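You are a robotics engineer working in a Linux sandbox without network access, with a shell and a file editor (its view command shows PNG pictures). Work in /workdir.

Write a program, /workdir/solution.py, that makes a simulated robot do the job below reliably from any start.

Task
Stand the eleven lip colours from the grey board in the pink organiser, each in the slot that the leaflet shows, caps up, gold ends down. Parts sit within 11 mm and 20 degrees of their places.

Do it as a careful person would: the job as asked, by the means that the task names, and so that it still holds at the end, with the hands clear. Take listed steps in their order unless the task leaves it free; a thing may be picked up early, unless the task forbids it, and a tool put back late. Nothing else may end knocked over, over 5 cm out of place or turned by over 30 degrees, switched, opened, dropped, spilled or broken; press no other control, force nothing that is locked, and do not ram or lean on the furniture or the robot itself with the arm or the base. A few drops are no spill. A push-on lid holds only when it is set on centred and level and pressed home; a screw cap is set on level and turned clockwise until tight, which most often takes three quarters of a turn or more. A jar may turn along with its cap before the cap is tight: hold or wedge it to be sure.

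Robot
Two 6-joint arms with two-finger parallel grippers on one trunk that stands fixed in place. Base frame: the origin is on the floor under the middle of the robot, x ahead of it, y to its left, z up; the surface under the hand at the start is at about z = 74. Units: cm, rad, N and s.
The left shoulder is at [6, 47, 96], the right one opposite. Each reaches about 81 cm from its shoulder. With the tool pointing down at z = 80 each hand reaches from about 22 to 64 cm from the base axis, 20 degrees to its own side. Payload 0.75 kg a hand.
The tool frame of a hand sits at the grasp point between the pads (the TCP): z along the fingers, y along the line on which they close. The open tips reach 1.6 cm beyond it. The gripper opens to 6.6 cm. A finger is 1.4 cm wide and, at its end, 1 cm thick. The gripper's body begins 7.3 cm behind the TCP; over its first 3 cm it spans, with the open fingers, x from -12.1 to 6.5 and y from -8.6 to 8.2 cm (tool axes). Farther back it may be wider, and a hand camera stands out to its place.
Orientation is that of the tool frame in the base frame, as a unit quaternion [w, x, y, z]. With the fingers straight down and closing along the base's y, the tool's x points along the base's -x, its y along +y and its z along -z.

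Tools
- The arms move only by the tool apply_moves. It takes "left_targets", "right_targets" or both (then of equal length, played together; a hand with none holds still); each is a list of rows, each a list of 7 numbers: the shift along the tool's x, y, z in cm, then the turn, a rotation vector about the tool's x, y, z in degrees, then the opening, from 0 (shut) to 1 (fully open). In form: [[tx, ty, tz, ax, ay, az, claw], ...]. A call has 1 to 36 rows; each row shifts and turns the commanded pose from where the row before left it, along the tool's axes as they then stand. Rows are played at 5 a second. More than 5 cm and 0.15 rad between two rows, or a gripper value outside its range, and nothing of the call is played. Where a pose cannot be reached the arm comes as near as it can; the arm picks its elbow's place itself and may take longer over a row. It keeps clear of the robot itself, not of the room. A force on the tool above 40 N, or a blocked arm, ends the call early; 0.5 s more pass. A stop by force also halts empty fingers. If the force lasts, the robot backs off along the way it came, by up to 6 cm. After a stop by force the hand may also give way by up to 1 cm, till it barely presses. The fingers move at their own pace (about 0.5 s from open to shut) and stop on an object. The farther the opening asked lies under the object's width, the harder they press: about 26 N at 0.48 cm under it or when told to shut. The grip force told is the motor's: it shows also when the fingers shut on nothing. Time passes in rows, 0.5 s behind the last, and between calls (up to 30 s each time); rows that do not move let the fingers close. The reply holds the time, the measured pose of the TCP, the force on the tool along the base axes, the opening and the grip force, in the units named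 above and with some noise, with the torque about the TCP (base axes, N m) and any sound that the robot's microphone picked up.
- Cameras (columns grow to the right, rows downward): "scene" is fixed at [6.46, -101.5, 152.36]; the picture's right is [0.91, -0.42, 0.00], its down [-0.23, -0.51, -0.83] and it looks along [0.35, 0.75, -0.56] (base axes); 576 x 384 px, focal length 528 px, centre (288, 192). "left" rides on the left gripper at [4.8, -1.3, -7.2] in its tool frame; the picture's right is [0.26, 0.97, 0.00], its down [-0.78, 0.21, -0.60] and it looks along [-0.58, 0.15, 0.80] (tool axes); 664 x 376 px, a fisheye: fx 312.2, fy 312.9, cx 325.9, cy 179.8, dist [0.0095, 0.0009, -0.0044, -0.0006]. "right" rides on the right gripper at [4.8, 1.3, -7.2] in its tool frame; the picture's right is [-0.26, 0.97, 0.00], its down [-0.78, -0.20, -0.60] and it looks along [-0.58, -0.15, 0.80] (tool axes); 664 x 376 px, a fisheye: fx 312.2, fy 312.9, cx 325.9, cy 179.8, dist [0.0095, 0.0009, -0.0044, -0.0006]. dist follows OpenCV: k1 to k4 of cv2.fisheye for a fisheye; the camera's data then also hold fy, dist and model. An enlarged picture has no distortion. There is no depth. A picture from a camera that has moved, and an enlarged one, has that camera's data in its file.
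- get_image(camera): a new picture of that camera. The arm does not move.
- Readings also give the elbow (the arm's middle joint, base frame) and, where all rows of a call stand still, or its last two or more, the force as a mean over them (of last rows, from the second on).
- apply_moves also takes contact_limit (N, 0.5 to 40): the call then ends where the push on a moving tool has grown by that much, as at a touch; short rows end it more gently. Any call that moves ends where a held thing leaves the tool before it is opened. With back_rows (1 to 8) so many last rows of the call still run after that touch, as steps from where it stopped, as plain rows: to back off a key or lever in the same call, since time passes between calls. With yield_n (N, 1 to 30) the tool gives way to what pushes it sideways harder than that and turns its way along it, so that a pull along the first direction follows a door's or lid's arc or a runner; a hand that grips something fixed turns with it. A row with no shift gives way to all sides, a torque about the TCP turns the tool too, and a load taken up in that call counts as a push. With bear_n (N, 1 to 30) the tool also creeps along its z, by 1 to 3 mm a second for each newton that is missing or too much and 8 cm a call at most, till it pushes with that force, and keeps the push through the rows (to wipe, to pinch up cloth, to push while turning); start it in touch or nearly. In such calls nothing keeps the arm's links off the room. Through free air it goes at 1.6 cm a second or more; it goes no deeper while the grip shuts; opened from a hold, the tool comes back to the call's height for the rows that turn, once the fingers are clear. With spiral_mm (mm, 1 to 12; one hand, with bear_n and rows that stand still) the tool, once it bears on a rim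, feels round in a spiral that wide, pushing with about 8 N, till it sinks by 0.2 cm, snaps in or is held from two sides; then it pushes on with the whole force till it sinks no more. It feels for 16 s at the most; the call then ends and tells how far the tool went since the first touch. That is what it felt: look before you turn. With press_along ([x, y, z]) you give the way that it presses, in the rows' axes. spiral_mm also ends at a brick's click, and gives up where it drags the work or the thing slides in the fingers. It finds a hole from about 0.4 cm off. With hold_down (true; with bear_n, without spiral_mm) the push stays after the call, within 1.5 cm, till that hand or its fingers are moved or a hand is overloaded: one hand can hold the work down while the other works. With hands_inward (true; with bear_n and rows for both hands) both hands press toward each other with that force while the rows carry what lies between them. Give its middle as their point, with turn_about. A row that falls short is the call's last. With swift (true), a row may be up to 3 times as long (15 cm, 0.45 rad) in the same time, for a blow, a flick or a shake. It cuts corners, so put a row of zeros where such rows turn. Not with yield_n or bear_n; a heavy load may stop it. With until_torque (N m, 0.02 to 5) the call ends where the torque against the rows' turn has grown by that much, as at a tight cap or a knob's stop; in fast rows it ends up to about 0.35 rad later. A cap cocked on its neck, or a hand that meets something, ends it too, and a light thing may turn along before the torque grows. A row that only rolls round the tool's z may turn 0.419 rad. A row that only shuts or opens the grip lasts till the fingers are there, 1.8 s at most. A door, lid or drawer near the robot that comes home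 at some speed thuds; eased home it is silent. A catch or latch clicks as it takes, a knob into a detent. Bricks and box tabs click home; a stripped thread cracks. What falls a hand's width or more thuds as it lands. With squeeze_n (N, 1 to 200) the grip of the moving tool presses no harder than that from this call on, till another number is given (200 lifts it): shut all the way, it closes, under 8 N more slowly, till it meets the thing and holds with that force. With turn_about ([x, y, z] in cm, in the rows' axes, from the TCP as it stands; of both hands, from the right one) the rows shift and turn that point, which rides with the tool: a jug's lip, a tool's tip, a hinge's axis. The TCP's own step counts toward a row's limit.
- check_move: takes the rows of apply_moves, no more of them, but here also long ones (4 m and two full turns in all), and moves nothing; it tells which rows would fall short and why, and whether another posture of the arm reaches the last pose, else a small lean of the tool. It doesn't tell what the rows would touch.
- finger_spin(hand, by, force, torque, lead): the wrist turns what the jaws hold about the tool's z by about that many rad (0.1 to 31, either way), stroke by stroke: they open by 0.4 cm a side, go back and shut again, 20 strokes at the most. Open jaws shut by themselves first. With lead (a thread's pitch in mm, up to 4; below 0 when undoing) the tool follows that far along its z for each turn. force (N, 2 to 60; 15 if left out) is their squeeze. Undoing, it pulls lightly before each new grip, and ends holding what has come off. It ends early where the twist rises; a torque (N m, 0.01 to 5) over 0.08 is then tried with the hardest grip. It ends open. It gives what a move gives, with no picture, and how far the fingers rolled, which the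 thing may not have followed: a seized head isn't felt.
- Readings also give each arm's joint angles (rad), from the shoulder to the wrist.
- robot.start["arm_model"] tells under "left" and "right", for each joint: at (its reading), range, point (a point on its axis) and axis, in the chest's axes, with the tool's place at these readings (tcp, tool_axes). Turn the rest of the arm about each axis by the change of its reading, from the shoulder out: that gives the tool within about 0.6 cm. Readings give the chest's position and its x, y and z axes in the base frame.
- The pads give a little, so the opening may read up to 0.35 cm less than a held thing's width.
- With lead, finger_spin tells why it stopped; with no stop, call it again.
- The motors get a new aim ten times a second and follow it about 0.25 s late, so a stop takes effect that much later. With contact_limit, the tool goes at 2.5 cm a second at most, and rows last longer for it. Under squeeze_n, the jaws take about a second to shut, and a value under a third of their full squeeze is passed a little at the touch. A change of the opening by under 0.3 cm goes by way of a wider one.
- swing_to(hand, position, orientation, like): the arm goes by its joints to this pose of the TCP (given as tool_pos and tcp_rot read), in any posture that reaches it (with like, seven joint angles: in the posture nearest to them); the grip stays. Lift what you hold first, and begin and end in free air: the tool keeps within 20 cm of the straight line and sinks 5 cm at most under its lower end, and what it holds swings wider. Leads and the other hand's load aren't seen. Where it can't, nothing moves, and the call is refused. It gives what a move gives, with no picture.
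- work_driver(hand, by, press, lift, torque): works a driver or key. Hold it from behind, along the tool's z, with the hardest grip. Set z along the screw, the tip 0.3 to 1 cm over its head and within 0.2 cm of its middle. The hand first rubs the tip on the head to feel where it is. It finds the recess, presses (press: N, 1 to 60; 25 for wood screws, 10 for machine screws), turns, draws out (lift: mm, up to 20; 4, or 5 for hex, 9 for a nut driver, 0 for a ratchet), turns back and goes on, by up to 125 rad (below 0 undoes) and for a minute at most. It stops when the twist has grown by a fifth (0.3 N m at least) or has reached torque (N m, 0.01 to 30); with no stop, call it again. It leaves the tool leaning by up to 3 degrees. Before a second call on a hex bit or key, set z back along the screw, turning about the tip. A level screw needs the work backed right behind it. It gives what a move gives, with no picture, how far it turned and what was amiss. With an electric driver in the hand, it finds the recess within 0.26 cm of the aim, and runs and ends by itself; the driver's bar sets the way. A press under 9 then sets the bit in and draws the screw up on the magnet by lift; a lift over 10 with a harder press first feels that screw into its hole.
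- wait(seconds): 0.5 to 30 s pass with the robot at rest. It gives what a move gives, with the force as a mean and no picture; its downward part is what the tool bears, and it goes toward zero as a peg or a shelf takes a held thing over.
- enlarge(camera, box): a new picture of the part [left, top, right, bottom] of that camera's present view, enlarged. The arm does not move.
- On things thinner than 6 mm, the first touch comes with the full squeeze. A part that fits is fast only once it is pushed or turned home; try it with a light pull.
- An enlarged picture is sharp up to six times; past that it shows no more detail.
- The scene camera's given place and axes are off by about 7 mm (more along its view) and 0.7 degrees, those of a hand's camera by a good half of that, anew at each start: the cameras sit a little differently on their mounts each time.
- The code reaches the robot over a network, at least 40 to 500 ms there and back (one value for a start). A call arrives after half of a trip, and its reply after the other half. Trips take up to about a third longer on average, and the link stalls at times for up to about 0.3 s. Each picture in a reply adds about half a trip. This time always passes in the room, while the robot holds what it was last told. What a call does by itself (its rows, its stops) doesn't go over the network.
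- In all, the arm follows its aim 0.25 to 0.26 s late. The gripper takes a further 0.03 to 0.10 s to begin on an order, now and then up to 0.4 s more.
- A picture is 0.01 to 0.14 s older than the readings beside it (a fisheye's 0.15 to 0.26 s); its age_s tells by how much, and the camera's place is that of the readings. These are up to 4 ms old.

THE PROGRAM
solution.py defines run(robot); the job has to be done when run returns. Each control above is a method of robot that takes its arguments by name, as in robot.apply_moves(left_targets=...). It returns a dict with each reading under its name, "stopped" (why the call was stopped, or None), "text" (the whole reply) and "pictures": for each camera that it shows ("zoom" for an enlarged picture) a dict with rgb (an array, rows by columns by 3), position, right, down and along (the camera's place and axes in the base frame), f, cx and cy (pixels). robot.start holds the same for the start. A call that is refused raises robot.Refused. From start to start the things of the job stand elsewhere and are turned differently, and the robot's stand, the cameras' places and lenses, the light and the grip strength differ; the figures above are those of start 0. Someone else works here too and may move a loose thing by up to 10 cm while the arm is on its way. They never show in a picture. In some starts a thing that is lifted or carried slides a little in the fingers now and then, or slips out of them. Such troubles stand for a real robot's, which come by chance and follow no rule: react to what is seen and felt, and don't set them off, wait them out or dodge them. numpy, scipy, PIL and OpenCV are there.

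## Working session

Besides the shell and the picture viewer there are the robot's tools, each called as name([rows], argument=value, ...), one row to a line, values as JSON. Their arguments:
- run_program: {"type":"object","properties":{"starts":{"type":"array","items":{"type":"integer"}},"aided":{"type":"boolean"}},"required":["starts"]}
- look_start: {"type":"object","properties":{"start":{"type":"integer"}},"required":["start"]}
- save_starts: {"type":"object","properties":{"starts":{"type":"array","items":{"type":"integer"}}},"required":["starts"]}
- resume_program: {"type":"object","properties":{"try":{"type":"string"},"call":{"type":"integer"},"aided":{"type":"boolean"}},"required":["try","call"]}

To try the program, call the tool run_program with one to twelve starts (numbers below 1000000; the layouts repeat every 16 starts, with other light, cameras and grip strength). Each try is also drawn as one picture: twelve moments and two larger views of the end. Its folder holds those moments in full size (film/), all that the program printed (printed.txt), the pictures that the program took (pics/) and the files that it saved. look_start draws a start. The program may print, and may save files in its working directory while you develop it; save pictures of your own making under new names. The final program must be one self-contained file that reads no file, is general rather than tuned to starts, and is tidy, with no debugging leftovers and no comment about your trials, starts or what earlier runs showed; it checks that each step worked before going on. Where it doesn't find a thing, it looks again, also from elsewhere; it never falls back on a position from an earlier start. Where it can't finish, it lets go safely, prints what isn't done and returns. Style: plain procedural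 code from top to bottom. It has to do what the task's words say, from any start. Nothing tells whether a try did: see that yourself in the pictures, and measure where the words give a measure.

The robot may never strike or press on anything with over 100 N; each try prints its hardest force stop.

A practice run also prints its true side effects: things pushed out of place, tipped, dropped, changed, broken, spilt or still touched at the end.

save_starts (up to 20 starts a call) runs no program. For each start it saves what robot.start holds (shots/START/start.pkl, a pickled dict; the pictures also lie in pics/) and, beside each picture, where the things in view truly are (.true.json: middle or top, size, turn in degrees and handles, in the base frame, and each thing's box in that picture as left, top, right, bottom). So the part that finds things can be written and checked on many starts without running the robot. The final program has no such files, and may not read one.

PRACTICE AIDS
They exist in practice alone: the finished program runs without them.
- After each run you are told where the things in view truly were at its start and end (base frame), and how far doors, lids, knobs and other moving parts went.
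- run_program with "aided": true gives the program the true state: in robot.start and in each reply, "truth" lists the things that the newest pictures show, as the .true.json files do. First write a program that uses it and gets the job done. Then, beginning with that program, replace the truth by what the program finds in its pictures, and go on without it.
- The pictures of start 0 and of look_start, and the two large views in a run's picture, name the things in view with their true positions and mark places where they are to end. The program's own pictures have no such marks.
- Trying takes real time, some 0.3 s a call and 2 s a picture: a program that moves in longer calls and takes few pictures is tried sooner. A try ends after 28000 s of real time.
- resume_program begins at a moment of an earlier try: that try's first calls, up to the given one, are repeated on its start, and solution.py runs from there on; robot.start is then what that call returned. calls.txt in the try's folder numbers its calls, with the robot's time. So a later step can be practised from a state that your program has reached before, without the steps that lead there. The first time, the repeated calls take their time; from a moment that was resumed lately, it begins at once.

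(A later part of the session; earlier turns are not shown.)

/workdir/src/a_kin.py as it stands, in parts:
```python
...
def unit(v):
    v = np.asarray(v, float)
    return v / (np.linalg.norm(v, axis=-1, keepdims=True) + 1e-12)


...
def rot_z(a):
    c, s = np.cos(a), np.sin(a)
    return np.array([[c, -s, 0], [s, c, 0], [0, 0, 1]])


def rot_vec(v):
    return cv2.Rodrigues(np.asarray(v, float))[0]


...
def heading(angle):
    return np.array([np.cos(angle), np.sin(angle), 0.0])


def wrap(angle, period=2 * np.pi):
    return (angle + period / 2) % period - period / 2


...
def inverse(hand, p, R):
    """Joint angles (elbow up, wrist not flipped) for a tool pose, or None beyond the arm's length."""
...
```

```bash
cd /workdir
cat > src/b_parts.py <<'EOF'


# ---------------------------------------------------------------- the things of the job
PITCH, WALL, SLOT_DEPTH = 2.7, 0.3, 3.0
RIM = (3.4, 4.6, 5.8)  # rim heights of the front, middle and back row
BOARD_HALF = np.array([14.5, 29.0])
BOARD_THICKNESS = 0.8
# length, radius, length of the lower part (coloured body or gold end), where the cap begins, row
KINDS = {"gloss": (10.6, 0.9, 6.9, 7.2, 2), "tint": (8.8, 0.9, 5.65, 5.95, 1), "lipstick": (7.5, 1.0, 3.0, 3.0, 0)}
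# The leaflet's steps; each row from left to right, seen from the low front.
LEAFLET = (("gloss", ("red", "yellow", "purple", "green")),
           ("tint", ("blue", "orange", "pink", "teal")),
           ("lipstick", ("black", "white", None, "brown")))


def leaflet_parts():
    """One record a lip colour: 'foot' is its lower end, 'axis' points from there to the cap."""
    parts = []
    for kind, colours in LEAFLET:
        length, radius, lower, cap, row = KINDS[kind]
        for column, colour in enumerate(colours):
            if colour:
                paint = {"gloss": (colour, "white"), "tint": (colour, "black"), "lipstick": ("gold", colour)}[kind]
                parts.append(dict(name=f"{colour} {kind}", kind=kind, length=length, radius=radius, lower=lower,
                                  cap=cap, paint=paint, row=row, column=column, state="lost", foot=None, axis=None))
    return parts


def middle(part):
    return part["foot"] + part["axis"] * part["length"] / 2


def slot_mouth(w, part):
    """Middle of the part's slot at the height of its rim."""
    place, R = organiser_pose(w)
    return place + R @ [(part["column"] - 1.5) * PITCH, (part["row"] - 1) * PITCH, RIM[part["row"]]]


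def organiser_pose(w):
    x = w["estimate"]
    return x[24:27], rot_z(x[27])


def on_board(w, points):
    """Points in the board's axes: x away from the robot, y to the left, z above the felt."""
    return (points - w["board"]) @ rot_z(w["board_turn"])


def floor_height(w, point):
    inside = np.all(np.abs(on_board(w, point)[:2]) < BOARD_HALF)
    return w["board"][2] - (0 if inside else BOARD_THICKNESS)


# ---------------------------------------------------------------- clearance
def box_points(low, high, step):
    axes = [np.linspace(a, b, max(2, int(np.ceil((b - a) / step)) + 1)) for a, b in zip(low, high)]
    grid = np.stack(np.meshgrid(*axes, indexing="ij"), -1).reshape(-1, 3)
    return grid[np.any((grid == low) | (grid == high), axis=1)]


def finger_section(z):
    """Extent of a finger at z in the tool frame: least x, greatest x, thickness."""
    return (np.interp(z, [-7.3, -4.7, 1.6], [-2.9, -3.15, -0.6]),
            np.interp(z, [-7.3, -4.8, -3.5, 1.6], [2.0, 2.5, 1.5, 0.6]),
            np.interp(z, [-4.0, 1.6], [2.7, 0.7]))


def finger_outline():
    points = []
    for z in (1.6, 1.1, 0.6, 0, -0.8, -1.7, -2.7, -3.7, -4.8, -6):
        low, high, thick = finger_section(z)
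        points += [(x, y, z) for x in np.linspace(low, high, 3) for y in (0, thick / 2, thick)]
    return np.array(points)


FINGER = finger_outline()
BODY = np.vstack([box_points([-3.6, -8.4, -10.5], [2.9, 8.4, -7.3], 1.7),  # the bar that carries the fingers
                  box_points([3.6, -2.6, -9.6], [6.3, 2.6, -7.2], 1.8),  # the hand camera
                  box_points([-3.5, -3.5, -24], [3.5, 3.5, -11], 3.5),  # motor and wrist
                  [(x, y, z) for y in (-2.2, 0, 2.2) for x, z in  # the bracket on the other side
                   ((-12.1, -12.1), (-10.9, -9.9), (-9, -10.7), (-7.1, -11.3), (-5, -11), (-8.4, -14))]])


def hand_points(gap):
    return np.vstack([(FINGER + [0, gap / 2, 0]) * [1, s, 1] for s in (1, -1)])


def rod_points(foot, axis, length):
    return foot + np.linspace(0, length, 7)[:, None] * axis


def rod_distance(points, part):
    d = points - middle(part)
    along = d @ part["axis"]
    across = np.sqrt(np.maximum((d * d).sum(-1) - along ** 2, 0)) - part["radius"]
    along = np.abs(along) - part["length"] / 2
    return np.minimum(np.maximum(across, along), 0) + np.hypot(np.maximum(across, 0), np.maximum(along, 0))


def organiser_distance(w, points):
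    place, R = organiser_pose(w)
    local = (points - place) @ R
    nearest = np.full(len(points), np.inf)
    for row, height in enumerate(RIM):
        d = np.abs(local - [0, (row - 1) * PITCH, 0]) - [2 * PITCH + WALL / 2, (PITCH + WALL) / 2, height]
        nearest = np.minimum(nearest, np.linalg.norm(np.maximum(d, 0), axis=1) + np.minimum(d.max(1), 0))
    return nearest


def room_distance(w, points):
    """Distance to the space kept for the leaflet behind the board and for the things beside it."""
    x, y, z = on_board(w, points).T
    leaflet = np.maximum((BOARD_HALF[0] + 4 + 0.7 * z - x) * 0.82, z - 27)
    left = np.maximum(BOARD_HALF[1] + 4.5 - y, z - 9 - np.clip(y - BOARD_HALF[1] - 4.5, 0, 7))
    right = np.maximum(BOARD_HALF[1] + 5 + y, z - 4)
    return np.minimum(leaflet, np.minimum(left, right))


def things_distance(w, points, skip=None):
    nearest = np.minimum(organiser_distance(w, points), room_distance(w, points)).min()
    low, high = points.min(0) - 9, points.max(0) + 9
    for part in w["parts"]:
        if part is not skip and part["state"] in ("lying", "standing") and np.all((low < middle(part)) & (middle(part) < high)):
            nearest = min(nearest, rod_distance(points, part).min())
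    return nearest


def hand_clearance(w, p, R, gap, skip=None):
    """Least room round the fingers, and round the rest of the hand, which must also clear the board."""
    body = p + BODY @ R.T
    return (things_distance(w, p + hand_points(gap) @ R.T, skip),
            min(things_distance(w, body), body[:, 2].min() - w["board"][2]))


def reach(hand, p, R):
    """Joint angles for a pose, if it lies well inside the arm's range."""
    q = inverse(hand, p, R)
    if q is None or q[2] < 0.62 or q[4] < 0.25 or np.any(q < JOINT_LOW + 0.1) or np.any(q > JOINT_HIGH - 0.1):
        return None
    return q


def strain(q):
    """A small cost for a stretched arm and for a nearly straight wrist."""
    return max(0, 1.0 - q[2]) + max(0, 0.5 - q[4]) + max(0, abs(q[5]) - 2.7) + max(0, abs(q[3]) - 2.4)
EOF
cat > src/e_plan.py <<'EOF'


# ---------------------------------------------------------------- planning
SLANTS = np.radians([45, 55, 65, 75])  # angles between the fingers and a part that is held by its cap
GRIP_BELOW_TOP = 1.25
PICK_GAP = 3.4
TIP_ROOM = 0.25  # between the fingertips and the board


def grasp_pose(point, axis, slant, radius):
    """Tool pose that grips a lying part at a point of its axis.

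    The fingers lean from the end that the axis points to, by the slant from the axis; the camera is on that side."""
    z = -np.cos(slant) * axis - np.sin(slant) * UP
    x = np.sin(slant) * axis - np.cos(slant) * UP
    height = 1.6 * np.sin(slant) + 0.55 * abs(np.cos(slant)) + TIP_ROOM - radius
    return point - z * height / np.sin(slant), np.column_stack([x, np.cross(z, x), z])


def cap_grasp(part, slant):
    point = part["foot"] + part["axis"] * (part["length"] - GRIP_BELOW_TOP)
    return grasp_pose(point, part["axis"], slant, part["radius"])


def hold_of(part, p, R):
    """The part's foot and axis in the frame of a tool at this pose."""
    return R.T @ (part["foot"] - p), R.T @ part["axis"]


def pick_merit(w, hand, part, p, R):
    """How good a grasp is (1 at best, below 0 if something is in the way); None if out of reach."""
    q = reach(hand, p, R)
    if q is None or reach(hand, p + 5 * UP, R) is None:
        return None
    fingers, body = hand_clearance(w, p, R, PICK_GAP, part)
    return min(1.0, (fingers - 0.1) / 0.7, (body - 0.4) / 1.2) - 0.5 * strain(q)


def insertion_pose(w, part, hold, azimuth, lean, depth):
    """Tool pose that holds the part so deep in its slot, leaning to the front, the fingers pointing to the azimuth."""
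    _, O = organiser_pose(w)
    foot, axis = hold
    ahead = unit(UP - axis * axis[2])
    level = heading(azimuth)
    R = rot_vec(O[:, 0] * lean) @ np.column_stack([UP, level, np.cross(UP, level)]) @ np.array([axis, ahead, np.cross(axis, ahead)])
    tip = slot_mouth(w, part) - depth * UP + O[:, 1] * np.tan(lean) * (depth - 0.65)
    return tip - R @ foot, R


def plan_insertion(w, hand, part, hold):
    """Best way to bring a part held like this into its slot: (merit, azimuth, lean, depth), or None."""
    back = w["estimate"][27] + np.pi / 2
    if part["kind"] == "tint":  # square: its faces must stay along the slot's walls
        turns = [(side + off, abs(off) / 80) for side in (0, -90, 90) for off in (0, -8, 8)]
    else:
        turns = [(turn, 0) for turn in range(-180, 180, 10)]
    best = None
    for lean, depth, cost in ((0, 1.7, 0), (7, 1.5, 0.15), (13, 1.3, 0.35)):
        for turn, twist in turns:
            azimuth = back + np.radians(turn)
            p, R = insertion_pose(w, part, hold, azimuth, np.radians(lean), depth)
            q = reach(hand, p, R)
            if q is None or reach(hand, p + (depth + 3.5) * UP, R) is None:
                continue
            ceiling = 1 - cost - twist - 0.5 * strain(q) - abs(turn) / 2000
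            if best and ceiling <= best[0]:
                continue
            fingers, body = hand_clearance(w, p, R, 2 * part["radius"] + 0.5, part)
            merit = ceiling - 1 + min(1.0, (fingers + 0.2) / 0.7, (body - 0.2) / 1.2)
            if not best or merit > best[0]:
                best = (merit, azimuth, np.radians(lean), depth)
    return best


def ways_in(w, part):
    """(merit, hand, slant) for each way to hold the part for its slot, the best first."""
    sample = dict(part, foot=np.zeros(3), axis=heading(0))
    ways = []
    for slant in SLANTS:
        hold = hold_of(sample, *cap_grasp(sample, slant))
        for hand in HANDS:
            plan = plan_insertion(w, hand, part, hold)
            if plan:
                ways.append((plan[0] - 0.2 * abs(slant - np.radians(58)), hand, slant))
    return sorted(ways, key=lambda way: -way[0])


def plan_direct(w, part, ways):
    """Best (merit, hand, slant) with which the part can go from where it lies straight to its slot."""
    best = None
    for merit, hand, slant in ways:
        pick = pick_merit(w, hand, part, *cap_grasp(part, slant))
        if pick is not None and (not best or min(merit, pick) + 0.1 * (merit + pick - 2) > best[0]):
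            best = (min(merit, pick) + 0.1 * (merit + pick - 2), hand, slant)
    return best


def carry_grasps(w, part):
    """(merit, hand, p, R) for grasps near the part's middle, the best first."""
    grasps = []
    for shift in (0, -2, 2):
        point = middle(part) + shift * part["axis"]
        for way in (1, -1):
            for slant in np.radians([45, 60, 75, 90, 105, 120]):
                p, R = grasp_pose(point, way * part["axis"], slant, part["radius"])
                for hand in HANDS:
                    merit = pick_merit(w, hand, part, p, R)
                    if merit is not None:
                        grasps.append((merit - 0.04 * abs(shift) - 0.1 * abs(slant - np.radians(85)), hand, p, R))
    return sorted(grasps, key=lambda grasp: -grasp[0])


def free_places(w, part):
    """Copies of the part laid on free felt at many places and headings, each with the cost of taking it there."""
    others = [other for other in w["parts"] if other is not part and other["state"] == "lying"]
    places = []
    for x in np.arange(-10, 10.1, 2.5):
        for y in np.arange(-24, 24.1, 3):
            centre = w["board"] + rot_z(w["board_turn"]) @ [x, y, part["radius"]]
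            for angle in np.radians(np.arange(0, 180, 20)):
                axis = heading(angle)
                rod = rod_points(centre - axis * part["length"] / 2, axis, part["length"])
                edge = (BOARD_HALF - np.abs(on_board(w, rod)[:, :2])).min()
                if edge < 2.5:
                    continue
                room = min([organiser_distance(w, rod).min() - 1] + [rod_distance(rod, other).min() for other in others])
                if room > 2.8:
                    cost = 0.004 * np.linalg.norm(centre - middle(part)) + 0.04 * max(0, 5 - room) + 0.04 * max(0, 6 - edge)
                    places += [(cost, dict(part, foot=centre - s * axis * part["length"] / 2, axis=s * axis)) for s in (1, -1)]
    return sorted(places, key=lambda place: place[0])


def laying_pose(part, place, p, R):
    """Where a tool that grips the part at pose (p, R) must be to lay it at that place."""
    turn = rot_z(np.arctan2(place["axis"][1], place["axis"][0]) - np.arctan2(part["axis"][1], part["axis"][0]))
    return place["foot"] + turn @ (p - part["foot"]), turn @ R


def plan_relay(w, part, ways, grasps):
    """Best (merit, hand, p, R, place): lay the part where a hand can take it by the cap for its slot."""
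    grasps = [grasp for hand in HANDS for grasp in [g for g in grasps if g[1] == hand][:8]]
    if not grasps or not ways:
        return None
    state, part["state"] = part["state"], "held"
    top = min(ways[0][0], max(grasp[0] for grasp in grasps))
    best = None
    for cost, place in free_places(w, part):
        if best and top - cost <= best[0] + 0.03:
            break
        floor = best[0] + cost if best else -np.inf
        onward = plan_direct(w, place, [way for way in ways[:3] if way[0] > floor])
        if not onward or onward[0] <= floor:
            continue
        for merit, hand, p, R in grasps:
            if best and min(merit, onward[0]) - cost <= best[0]:
                continue
            laying = pick_merit(w, hand, place, *laying_pose(part, place, p, R))
            if laying is not None and (not best or min(merit, onward[0], laying) - cost > best[0]):
                best = (min(merit, onward[0], laying) - cost, hand, p, R, place)
    part["state"] = state
    return best
EOF
cat > tools/offplan.py <<'EOF'
import sys,json,time,re
exec(''.join(open(f'src/{n}.py').read() for n in('a_kin','b_parts','e_plan')))
def truth_world(things):
    w=dict(parts=leaflet_parts(),estimate=np.zeros(28));T={t['name']:t for t in things}
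    o=T['pink stepped organiser'];w['estimate'][24:28]=[*o['centre'][:2],74.8,np.radians(o['yaw'])]
    b=T['grey felt board'];w['board']=np.array([*b['centre'][:2],74.8]);w['board_turn']=np.radians(b['yaw']+90)
    for p in w['parts']:
        c,k=p['name'].split();t=T[c+(' lipstick' if k=='lipstick' else ' lip '+k)]
        p['axis']=heading(np.radians(t['yaw']+90));p['foot']=np.array(t['centre'])-p['axis']*p['length']/2;p['state']='lying'
    return w
def things_of(s):
    T={}
    for c in('scene','left','right'):
        for t in json.load(open(f'shots/{s}/pics/000_{c}.true.json'))['things']: T[t['name']]=t
    return list(T.values())
if __name__=='__main__':
  for s in map(int,sys.argv[1:]):
    w=truth_world(things_of(s));out=[];t0=time.time()
    for part in w['parts']:
        ways=ways_in(w,part)
        if not ways: out.append(part['name']+' NONE');continue
        d=plan_direct(w,part,ways);txt=part['name'][:3]+f'[{ways[0][0]:.1f}'
        if not d or d[0]<min(.6,ways[0][0]-.25):
            r=plan_relay(w,part,ways,carry_grasps(w,part))
            if r is None: txt+=' NORELAY'
            else:
                txt+=f' {r[1][0]}{r[0]:.1f}>';part.update(foot=r[4]['foot'],axis=r[4]['axis']);d=plan_direct(w,part,ways)
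        if d:
            pl=plan_insertion(w,d[1],part,hold_of(part,*cap_grasp(part,d[2])))
            txt+=f' {d[1][0].upper()}{d[0]:.1f} s{np.degrees(d[2]):.0f} a{np.degrees(wrap(pl[1]-w["estimate"][27]-np.pi/2)):.0f} l{np.degrees(pl[2]):.0f}'
        out.append(txt+']')
        part.update(state='standing',axis=UP,foot=slot_mouth(w,part)-3*UP)
    print(s,f'{time.time()-t0:.0f}s',' '.join(out),flush=True)
EOF
(python3 tools/offplan.py 0 1 2 3 4 5 6 7 > /tmp/p0.txt 2>&1 &  python3 tools/offplan.py 8 9 10 11 12 13 14 15 >/tmp/p1.txt 2>&1; wait); cat /tmp/p0.txt /tmp/p1.txt
```

```text
0 5s red[1.0 R1.0 s55 a60 l0] yel[1.0 l0.8> R1.0 s55 a50 l0] pur[1.0 R1.0 s55 a50 l0] gre[1.0 R0.9 s65 a50 l0] blu[0.9 r0.8> L0.9 s65 a0 l0] ora[0.6 L0.6 s55 a0 l13] pin[0.6 l0.5> L0.6 s55 a0 l13] tea[0.8 R0.8 s65 a90 l7] bla[0.9 L0.7 s65 a60 l7] whi[0.8 R0.6 s65 a70 l7] bro[1.0 L1.0 s55 a-10 l0]
1 9s red[1.0 R1.0 s65 a0 l0] yel[1.0 l0.2> R1.0 s55 a50 l0] pur[1.0 r0.1> R1.0 s55 a50 l0] gre[1.0 R0.9 s65 a50 l0] blu[1.0 R0.9 s65 a0 l0] ora[0.6 l0.4> R0.6 s55 a0 l13] pin[0.6 r0.6> R0.6 s55 a0 l13] tea[0.6 R0.6 s55 a0 l13] bla[1.0 l0.9> R0.9 s65 a0 l0] whi[0.8 R0.8 s55 a40 l7] bro[1.0 l0.9> R0.9 s45 a0 l0]
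2 7s red[1.0 R1.0 s55 a-30 l0] yel[1.0 NORELAY] pur[1.0 R1.0 s55 a50 l0] gre[1.0 R0.9 s65 a50 l0] blu[0.8 r0.7> R0.7 s65 a-8 l0] ora[0.6 l0.4> L0.5 s45 a-90 l13] pin[0.6 NORELAY] tea[0.7 R0.6 s65 a82 l7] bla[1.0 l0.9> R1.0 s55 a-20 l0] whi[0.8 R0.8 s55 a40 l7] bro[1.0 l0.8> R1.0 s55 a20 l0]
3 7s red[1.0 R1.0 s55 a0 l0] yel[0.8 l0.7> R0.8 s45 a-90 l0] pur[0.8 L0.7 s45 a-90 l0] gre[0.6 R0.6 s55 a-10 l13] blu[1.0 R0.9 s75 a0 l0] ora[0.6 l0.5> R0.6 s55 a0 l13] pin[0.6 l0.6> R0.6 s55 a0 l13] tea[0.6 R0.3 s65 a-8 l13] bla[1.0 l1.0> R1.0 s55 a0 l0] whi[0.5 R0.5 s45 a20 l13] bro[1.0 l0.9> R1.0 s55 a-10 l0]
4 12s red[1.0 R0.9 s65 a-100 l0] yel[1.0 NORELAY] pur[1.0 L1.0 s55 a50 l0] gre[1.0 R0.9 s55 a120 l0] blu[0.4 r-2.4> L-2.3 s45 a82 l13] ora[0.4 L0.3 s65 a82 l13] pin[0.5 l0.2> L0.4 s55 a8 l13] tea[0.6 r-0.7> L-0.5 s45 a0 l13] bla[1.0 l1.0> L1.0 s55 a30 l0] whi[0.8 r-0.8> L-0.6 s45 a40 l7] bro[1.0 L1.0 s55 a10 l0]
5 14s red[1.0 R0.9 s75 a0 l0] yel[0.9 NORELAY] pur[0.9 L0.9 s45 a120 l0] gre[0.9 r-2.1> R0.5 s75 a-20 l13] blu[1.0 r0.9> R1.0 s55 a0 l0] ora[0.6 l-1.6> R-1.3 s55 a0 l13] pin[0.6 l-0.6> R-0.5 s45 a0 l13] tea[0.4 r0.4> R0.4 s45 a0 l13] bla[1.0 l-1.3> L-1.0 s75 a-160 l0] whi[0.4 R0.3 s45 a10 l13] bro[1.0 l-1.3> L-1.0 s75 a160 l0]
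6 4s red[1.0 R0.9 s65 a30 l0] yel[1.0 l0.8> R1.0 s55 a50 l0] pur[1.0 R1.0 s55 a50 l0] gre[1.0 R0.9 s75 a50 l0] blu[0.9 r0.7> L0.9 s45 a0 l0] ora[0.5 L0.3 s55 a-8 l13] pin[0.6 l0.5> R0.5 s55 a90 l13] tea[0.8 r0.7> R0.7 s65 a90 l7] bla[1.0 L0.9 s65 a-20 l0] whi[0.8 R0.8 s55 a40 l7] bro[1.0 R1.0 s55 a10 l0]
Traceback (most recent call last):
  File "/workdir/tools/offplan.py", line 18, in <module>
    w=truth_world(things_of(s));out=[];t0=time.time()
  File "/workdir/tools/offplan.py", line 8, in truth_world
    c,k=p['name'].split();t=T[c+(' lipstick' if k=='lipstick' else ' lip '+k)]
                            ~^^^^^^^^^^^^^^^^^^^^^^^^^^^^^^^^^^^^^^^^^^^^^^^^^
KeyError: 'brown lipstick'
8 5s red[1.0 R1.0 s65 a0 l0] yel[0.8 l0.7> R0.8 s45 a-90 l0] pur[0.8 R0.8 s45 a-90 l0] gre[0.8 r0.8> R0.8 s45 a-90 l0] blu[1.0 R0.9 s65 a0 l0] ora[0.6 l0.5> R0.6 s55 a0 l13] pin[0.6 l0.6> R0.6 s55 a0 l13] tea[0.6 R0.6 s55 a0 l13] bla[1.0 l1.0> R1.0 s65 a0 l0] whi[0.6 R0.6 s55 a20 l13] bro[1.0 l0.9> R1.0 s55 a-10 l0]
9 8s red[1.0 R0.9 s65 a10 l0] yel[1.0 NORELAY] pur[1.0 R1.0 s55 a50 l0] gre[1.0 R0.9 s75 a50 l0] blu[1.0 R0.9 s65 a0 l0] ora[0.6 l0.4> R0.6 s55 a0 l13] pin[0.6 r-0.8> R0.6 s55 a0 l13] tea[0.7 R0.7 s55 a82 l7] bla[1.0 l1.0> R1.0 s55 a10 l0] whi[0.8 R0.8 s55 a40 l7] bro[1.0 R0.9 s55 a0 l0]
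10 6s red[1.0 R1.0 s55 a-40 l0] yel[0.9 NORELAY] pur[0.9 L0.9 s55 a90 l0] gre[0.9 r0.8> L0.9 s55 a80 l0] blu[0.8 R0.7 s75 a-90 l7] ora[0.6 l0.4> R0.5 s45 a-90 l13] pin[0.4 l-0.7> L-0.5 s55 a98 l13] tea[0.8 r0.6> L0.8 s65 a90 l7] bla[0.7 l0.7> R0.7 s65 a-60 l7] whi[0.4 R0.3 s45 a-80 l13] bro[0.5 L0.4 s55 a100 l13]
11 11s red[1.0 R0.9 s75 a70 l0] yel[1.0 l-1.0> R0.1 s45 a70 l0] pur[1.0 L0.9 s65 a50 l0] gre[1.0 R1.0 s55 a60 l0] blu[1.0 r-0.4> L0.9 s45 a0 l0] ora[0.6 L0.5 s65 a8 l13] pin[0.6 l0.2> L0.6 s55 a0 l13] tea[0.8 r0.4> R0.7 s65 a90 l7] bla[1.0 l1.0> L1.0 s55 a0 l0] whi[0.8 r-1.0> R-0.8 s65 a80 l0] bro[1.0 L1.0 s55 a0 l0]
12 8s red[0.9 R0.9 s55 a80 l0] yel[1.0 l0.8> R0.9 s55 a70 l0] pur[1.0 R0.9 s55 a70 l0] gre[1.0 R0.9 s65 a70 l0] blu[0.4 r0.2> L0.3 s45 a82 l13] ora[0.5 L0.4 s55 a82 l13] pin[0.6 l0.5> R0.5 s55 a90 l13] tea[0.8 R0.7 s75 a90 l7] bla[0.9 L0.9 s55 a30 l0] whi[0.7 r0.6> L0.7 s55 a40 l7] bro[1.0 L1.0 s55 a-0 l0]
13 9s red[1.0 R0.9 s65 a0 l0] yel[1.0 NORELAY] pur[1.0 L0.7 s45 a-90 l0] gre[0.9 R0.9 s65 a50 l0] blu[1.0 r1.0> R1.0 s65 a0 l0] ora[0.6 l-1.0> R-0.7 s45 a0 l13] pin[0.6 NORELAY] tea[0.6 r0.6> R0.6 s55 a0 l13] bla[1.0 l0.8> R0.9 s55 a0 l0] whi[0.8 R0.8 s55 a40 l7] bro[1.0 l0.7> R0.8 s45 a10 l0]
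14 7s red[1.0 R1.0 s55 a0 l0] yel[1.0 NORELAY] pur[1.0 R0.9 s45 a100 l0] gre[1.0 R0.9 s65 a50 l0] blu[1.0 R0.9 s75 a0 l0] ora[0.6 l0.5> L0.6 s55 a0 l13] pin[0.6 l0.2> R0.6 s55 a0 l13] tea[0.7 R0.7 s55 a90 l7] bla[1.0 l1.0> L1.0 s55 a0 l0] whi[0.8 R0.8 s55 a40 l7] bro[1.0 L1.0 s55 a0 l0]
15 10s red[1.0 R0.9 s75 a0 l0] yel[0.9 l0.7> R0.8 s65 a40 l0] pur[0.8 L0.8 s45 a-90 l0] gre[0.8 R0.8 s55 a20 l7] blu[1.0 r1.0> R1.0 s55 a0 l0] ora[0.6 l-1.4> L-1.1 s55 a-90 l13] pin[0.6 l0.6> R0.6 s55 a0 l13] tea[0.6 r0.6> R0.6 s55 a0 l13] bla[1.0 L0.6 s65 a-70 l7] whi[0.8 R0.8 s55 a40 l7] bro[1.0 l0.6> R1.0 s65 a10 l0]
```

```bash
cd /workdir && ls -la . src tools && cat src/a_kin.py
```

```text
.:
total 44
drwxr-xr-x  8 agent agent 4096 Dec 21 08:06 .
drwxr-xr-x 22 root  root  4096 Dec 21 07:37 ..
drwxr-xr-x  2 agent agent 4096 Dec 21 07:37 pics
drwxr-xr-x  8 agent agent 4096 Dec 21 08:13 runs
drwxr-xr-x 18 agent agent 4096 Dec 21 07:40 shots
-rw-r--r--  1 agent agent 6006 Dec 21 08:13 solution.py
drwxr-xr-x  2 agent agent 4096 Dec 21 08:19 src
drwxr-xr-x  3 agent agent 4096 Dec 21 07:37 start0
drwxr-xr-x  2 agent agent 4096 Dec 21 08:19 tools

src:
total 28
drwxr-xr-x 2 agent agent 4096 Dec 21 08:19 .
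drwxr-xr-x 8 agent agent 4096 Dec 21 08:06 ..
-rw-r--r-- 1 agent agent 2701 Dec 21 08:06 a_kin.py
-rw-r--r-- 1 agent agent 6173 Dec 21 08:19 b_parts.py
-rw-r--r-- 1 agent agent 7623 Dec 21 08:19 e_plan.py

tools:
total 40
drwxr-xr-x 2 agent agent 4096 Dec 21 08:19 .
drwxr-xr-x 8 agent agent 4096 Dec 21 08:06 ..
-rw-r--r-- 1 agent agent 4222 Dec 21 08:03 fit1.py
-rw-r--r-- 1 agent agent 2340 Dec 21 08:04 fit2.py
-rw-r--r-- 1 agent agent 1206 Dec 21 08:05 fric.py
-rw-r--r-- 1 agent agent  639 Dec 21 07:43 mont.py
-rw-r--r-- 1 agent agent 1878 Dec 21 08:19 offplan.py
-rw-r--r-- 1 agent agent 5007 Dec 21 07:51 probe_base.py
"""Stand eleven lip colours in the stepped organiser, as its leaflet shows."""
import cv2
import numpy as np
from scipy.optimize import least_squares
from scipy.spatial.transform import Rotation

# ---------------------------------------------------------------- geometry and kinematics
HANDS = ("right", "left")
SIDE = {"right": 1, "left": -1}
UP = np.array([0.0, 0.0, 1.0])
JOINT_LOW = np.array([-3.054, -1.815, 0.035, -3.054, -1.833, -3.054])
JOINT_HIGH = np.array([3.054, 1.222, 3.107, 3.054, 2.199, 3.054])
UPPER_ARM = np.array([5.955, 0.0, 30.0])
FOREARM, HAND_LENGTH = 30.0, 20.0
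WRIST_TO_TOOL = np.array([[0.0, 0.0, 1.0], [0.0, 1.0, 0.0], [-1.0, 0.0, 0.0]])
FULL_OPENING = 6.6


def unit(v):
    v = np.asarray(v, float)
    return v / (np.linalg.norm(v, axis=-1, keepdims=True) + 1e-12)


def rot_x(a):
    c, s = np.cos(a), np.sin(a)
    return np.array([[1, 0, 0], [0, c, -s], [0, s, c]])


def rot_y(a):
    c, s = np.cos(a), np.sin(a)
    return np.array([[c, 0, s], [0, 1, 0], [-s, 0, c]])


def rot_z(a):
    c, s = np.cos(a), np.sin(a)
    return np.array([[c, -s, 0], [s, c, 0], [0, 0, 1]])


def rot_vec(v):
    return cv2.Rodrigues(np.asarray(v, float))[0]


def vec_of(R):
    return Rotation.from_matrix(R).as_rotvec()


def heading(angle):
    return np.array([np.cos(angle), np.sin(angle), 0.0])


def wrap(angle, period=2 * np.pi):
    return (angle + period / 2) % period - period / 2


def shoulder(hand):
    return np.array([6.0, -47.0 * SIDE[hand], 96.0])


def forward(hand, q):
    """Place and axes of the tool at the six joint angles q."""
    s = SIDE[hand]
    waist = rot_z(s * q[0])
    forearm = waist @ rot_y(q[1] + q[2] - np.pi / 2)
    wrist = shoulder(hand) + waist @ rot_y(q[1]) @ UPPER_ARM + FOREARM * forearm[:, 0]
    R = forearm @ rot_x(s * q[3]) @ rot_y(q[4]) @ rot_x(s * q[5]) @ WRIST_TO_TOOL
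    return wrist + HAND_LENGTH * R[:, 2], R


def inverse(hand, p, R):
    """Joint angles (elbow up, wrist not flipped) for a tool pose, or None beyond the arm's length."""
    s = SIDE[hand]
    w = p - HAND_LENGTH * R[:, 2] - shoulder(hand)
    d, a, b = np.linalg.norm(w), np.linalg.norm(UPPER_ARM), FOREARM
    if not 10 < d < a + b:
        return None
    turn, rise = np.arctan2(w[1], w[0]), np.arcsin(w[2] / d)
    lift = np.pi / 2 - rise - np.arccos((a * a + d * d - b * b) / (2 * a * d)) - np.arctan2(UPPER_ARM[0], UPPER_ARM[2])
    pitch = np.arccos((b * b + d * d - a * a) / (2 * b * d)) - rise
    M = (rot_z(turn) @ rot_y(pitch)).T @ R @ WRIST_TO_TOOL.T
    return np.array([s * turn, lift, pitch - lift + np.pi / 2, s * np.arctan2(M[1, 0], -M[2, 0]),
                     np.arccos(np.clip(M[0, 0], -1, 1)), s * np.arctan2(M[0, 1], M[0, 2])])
```

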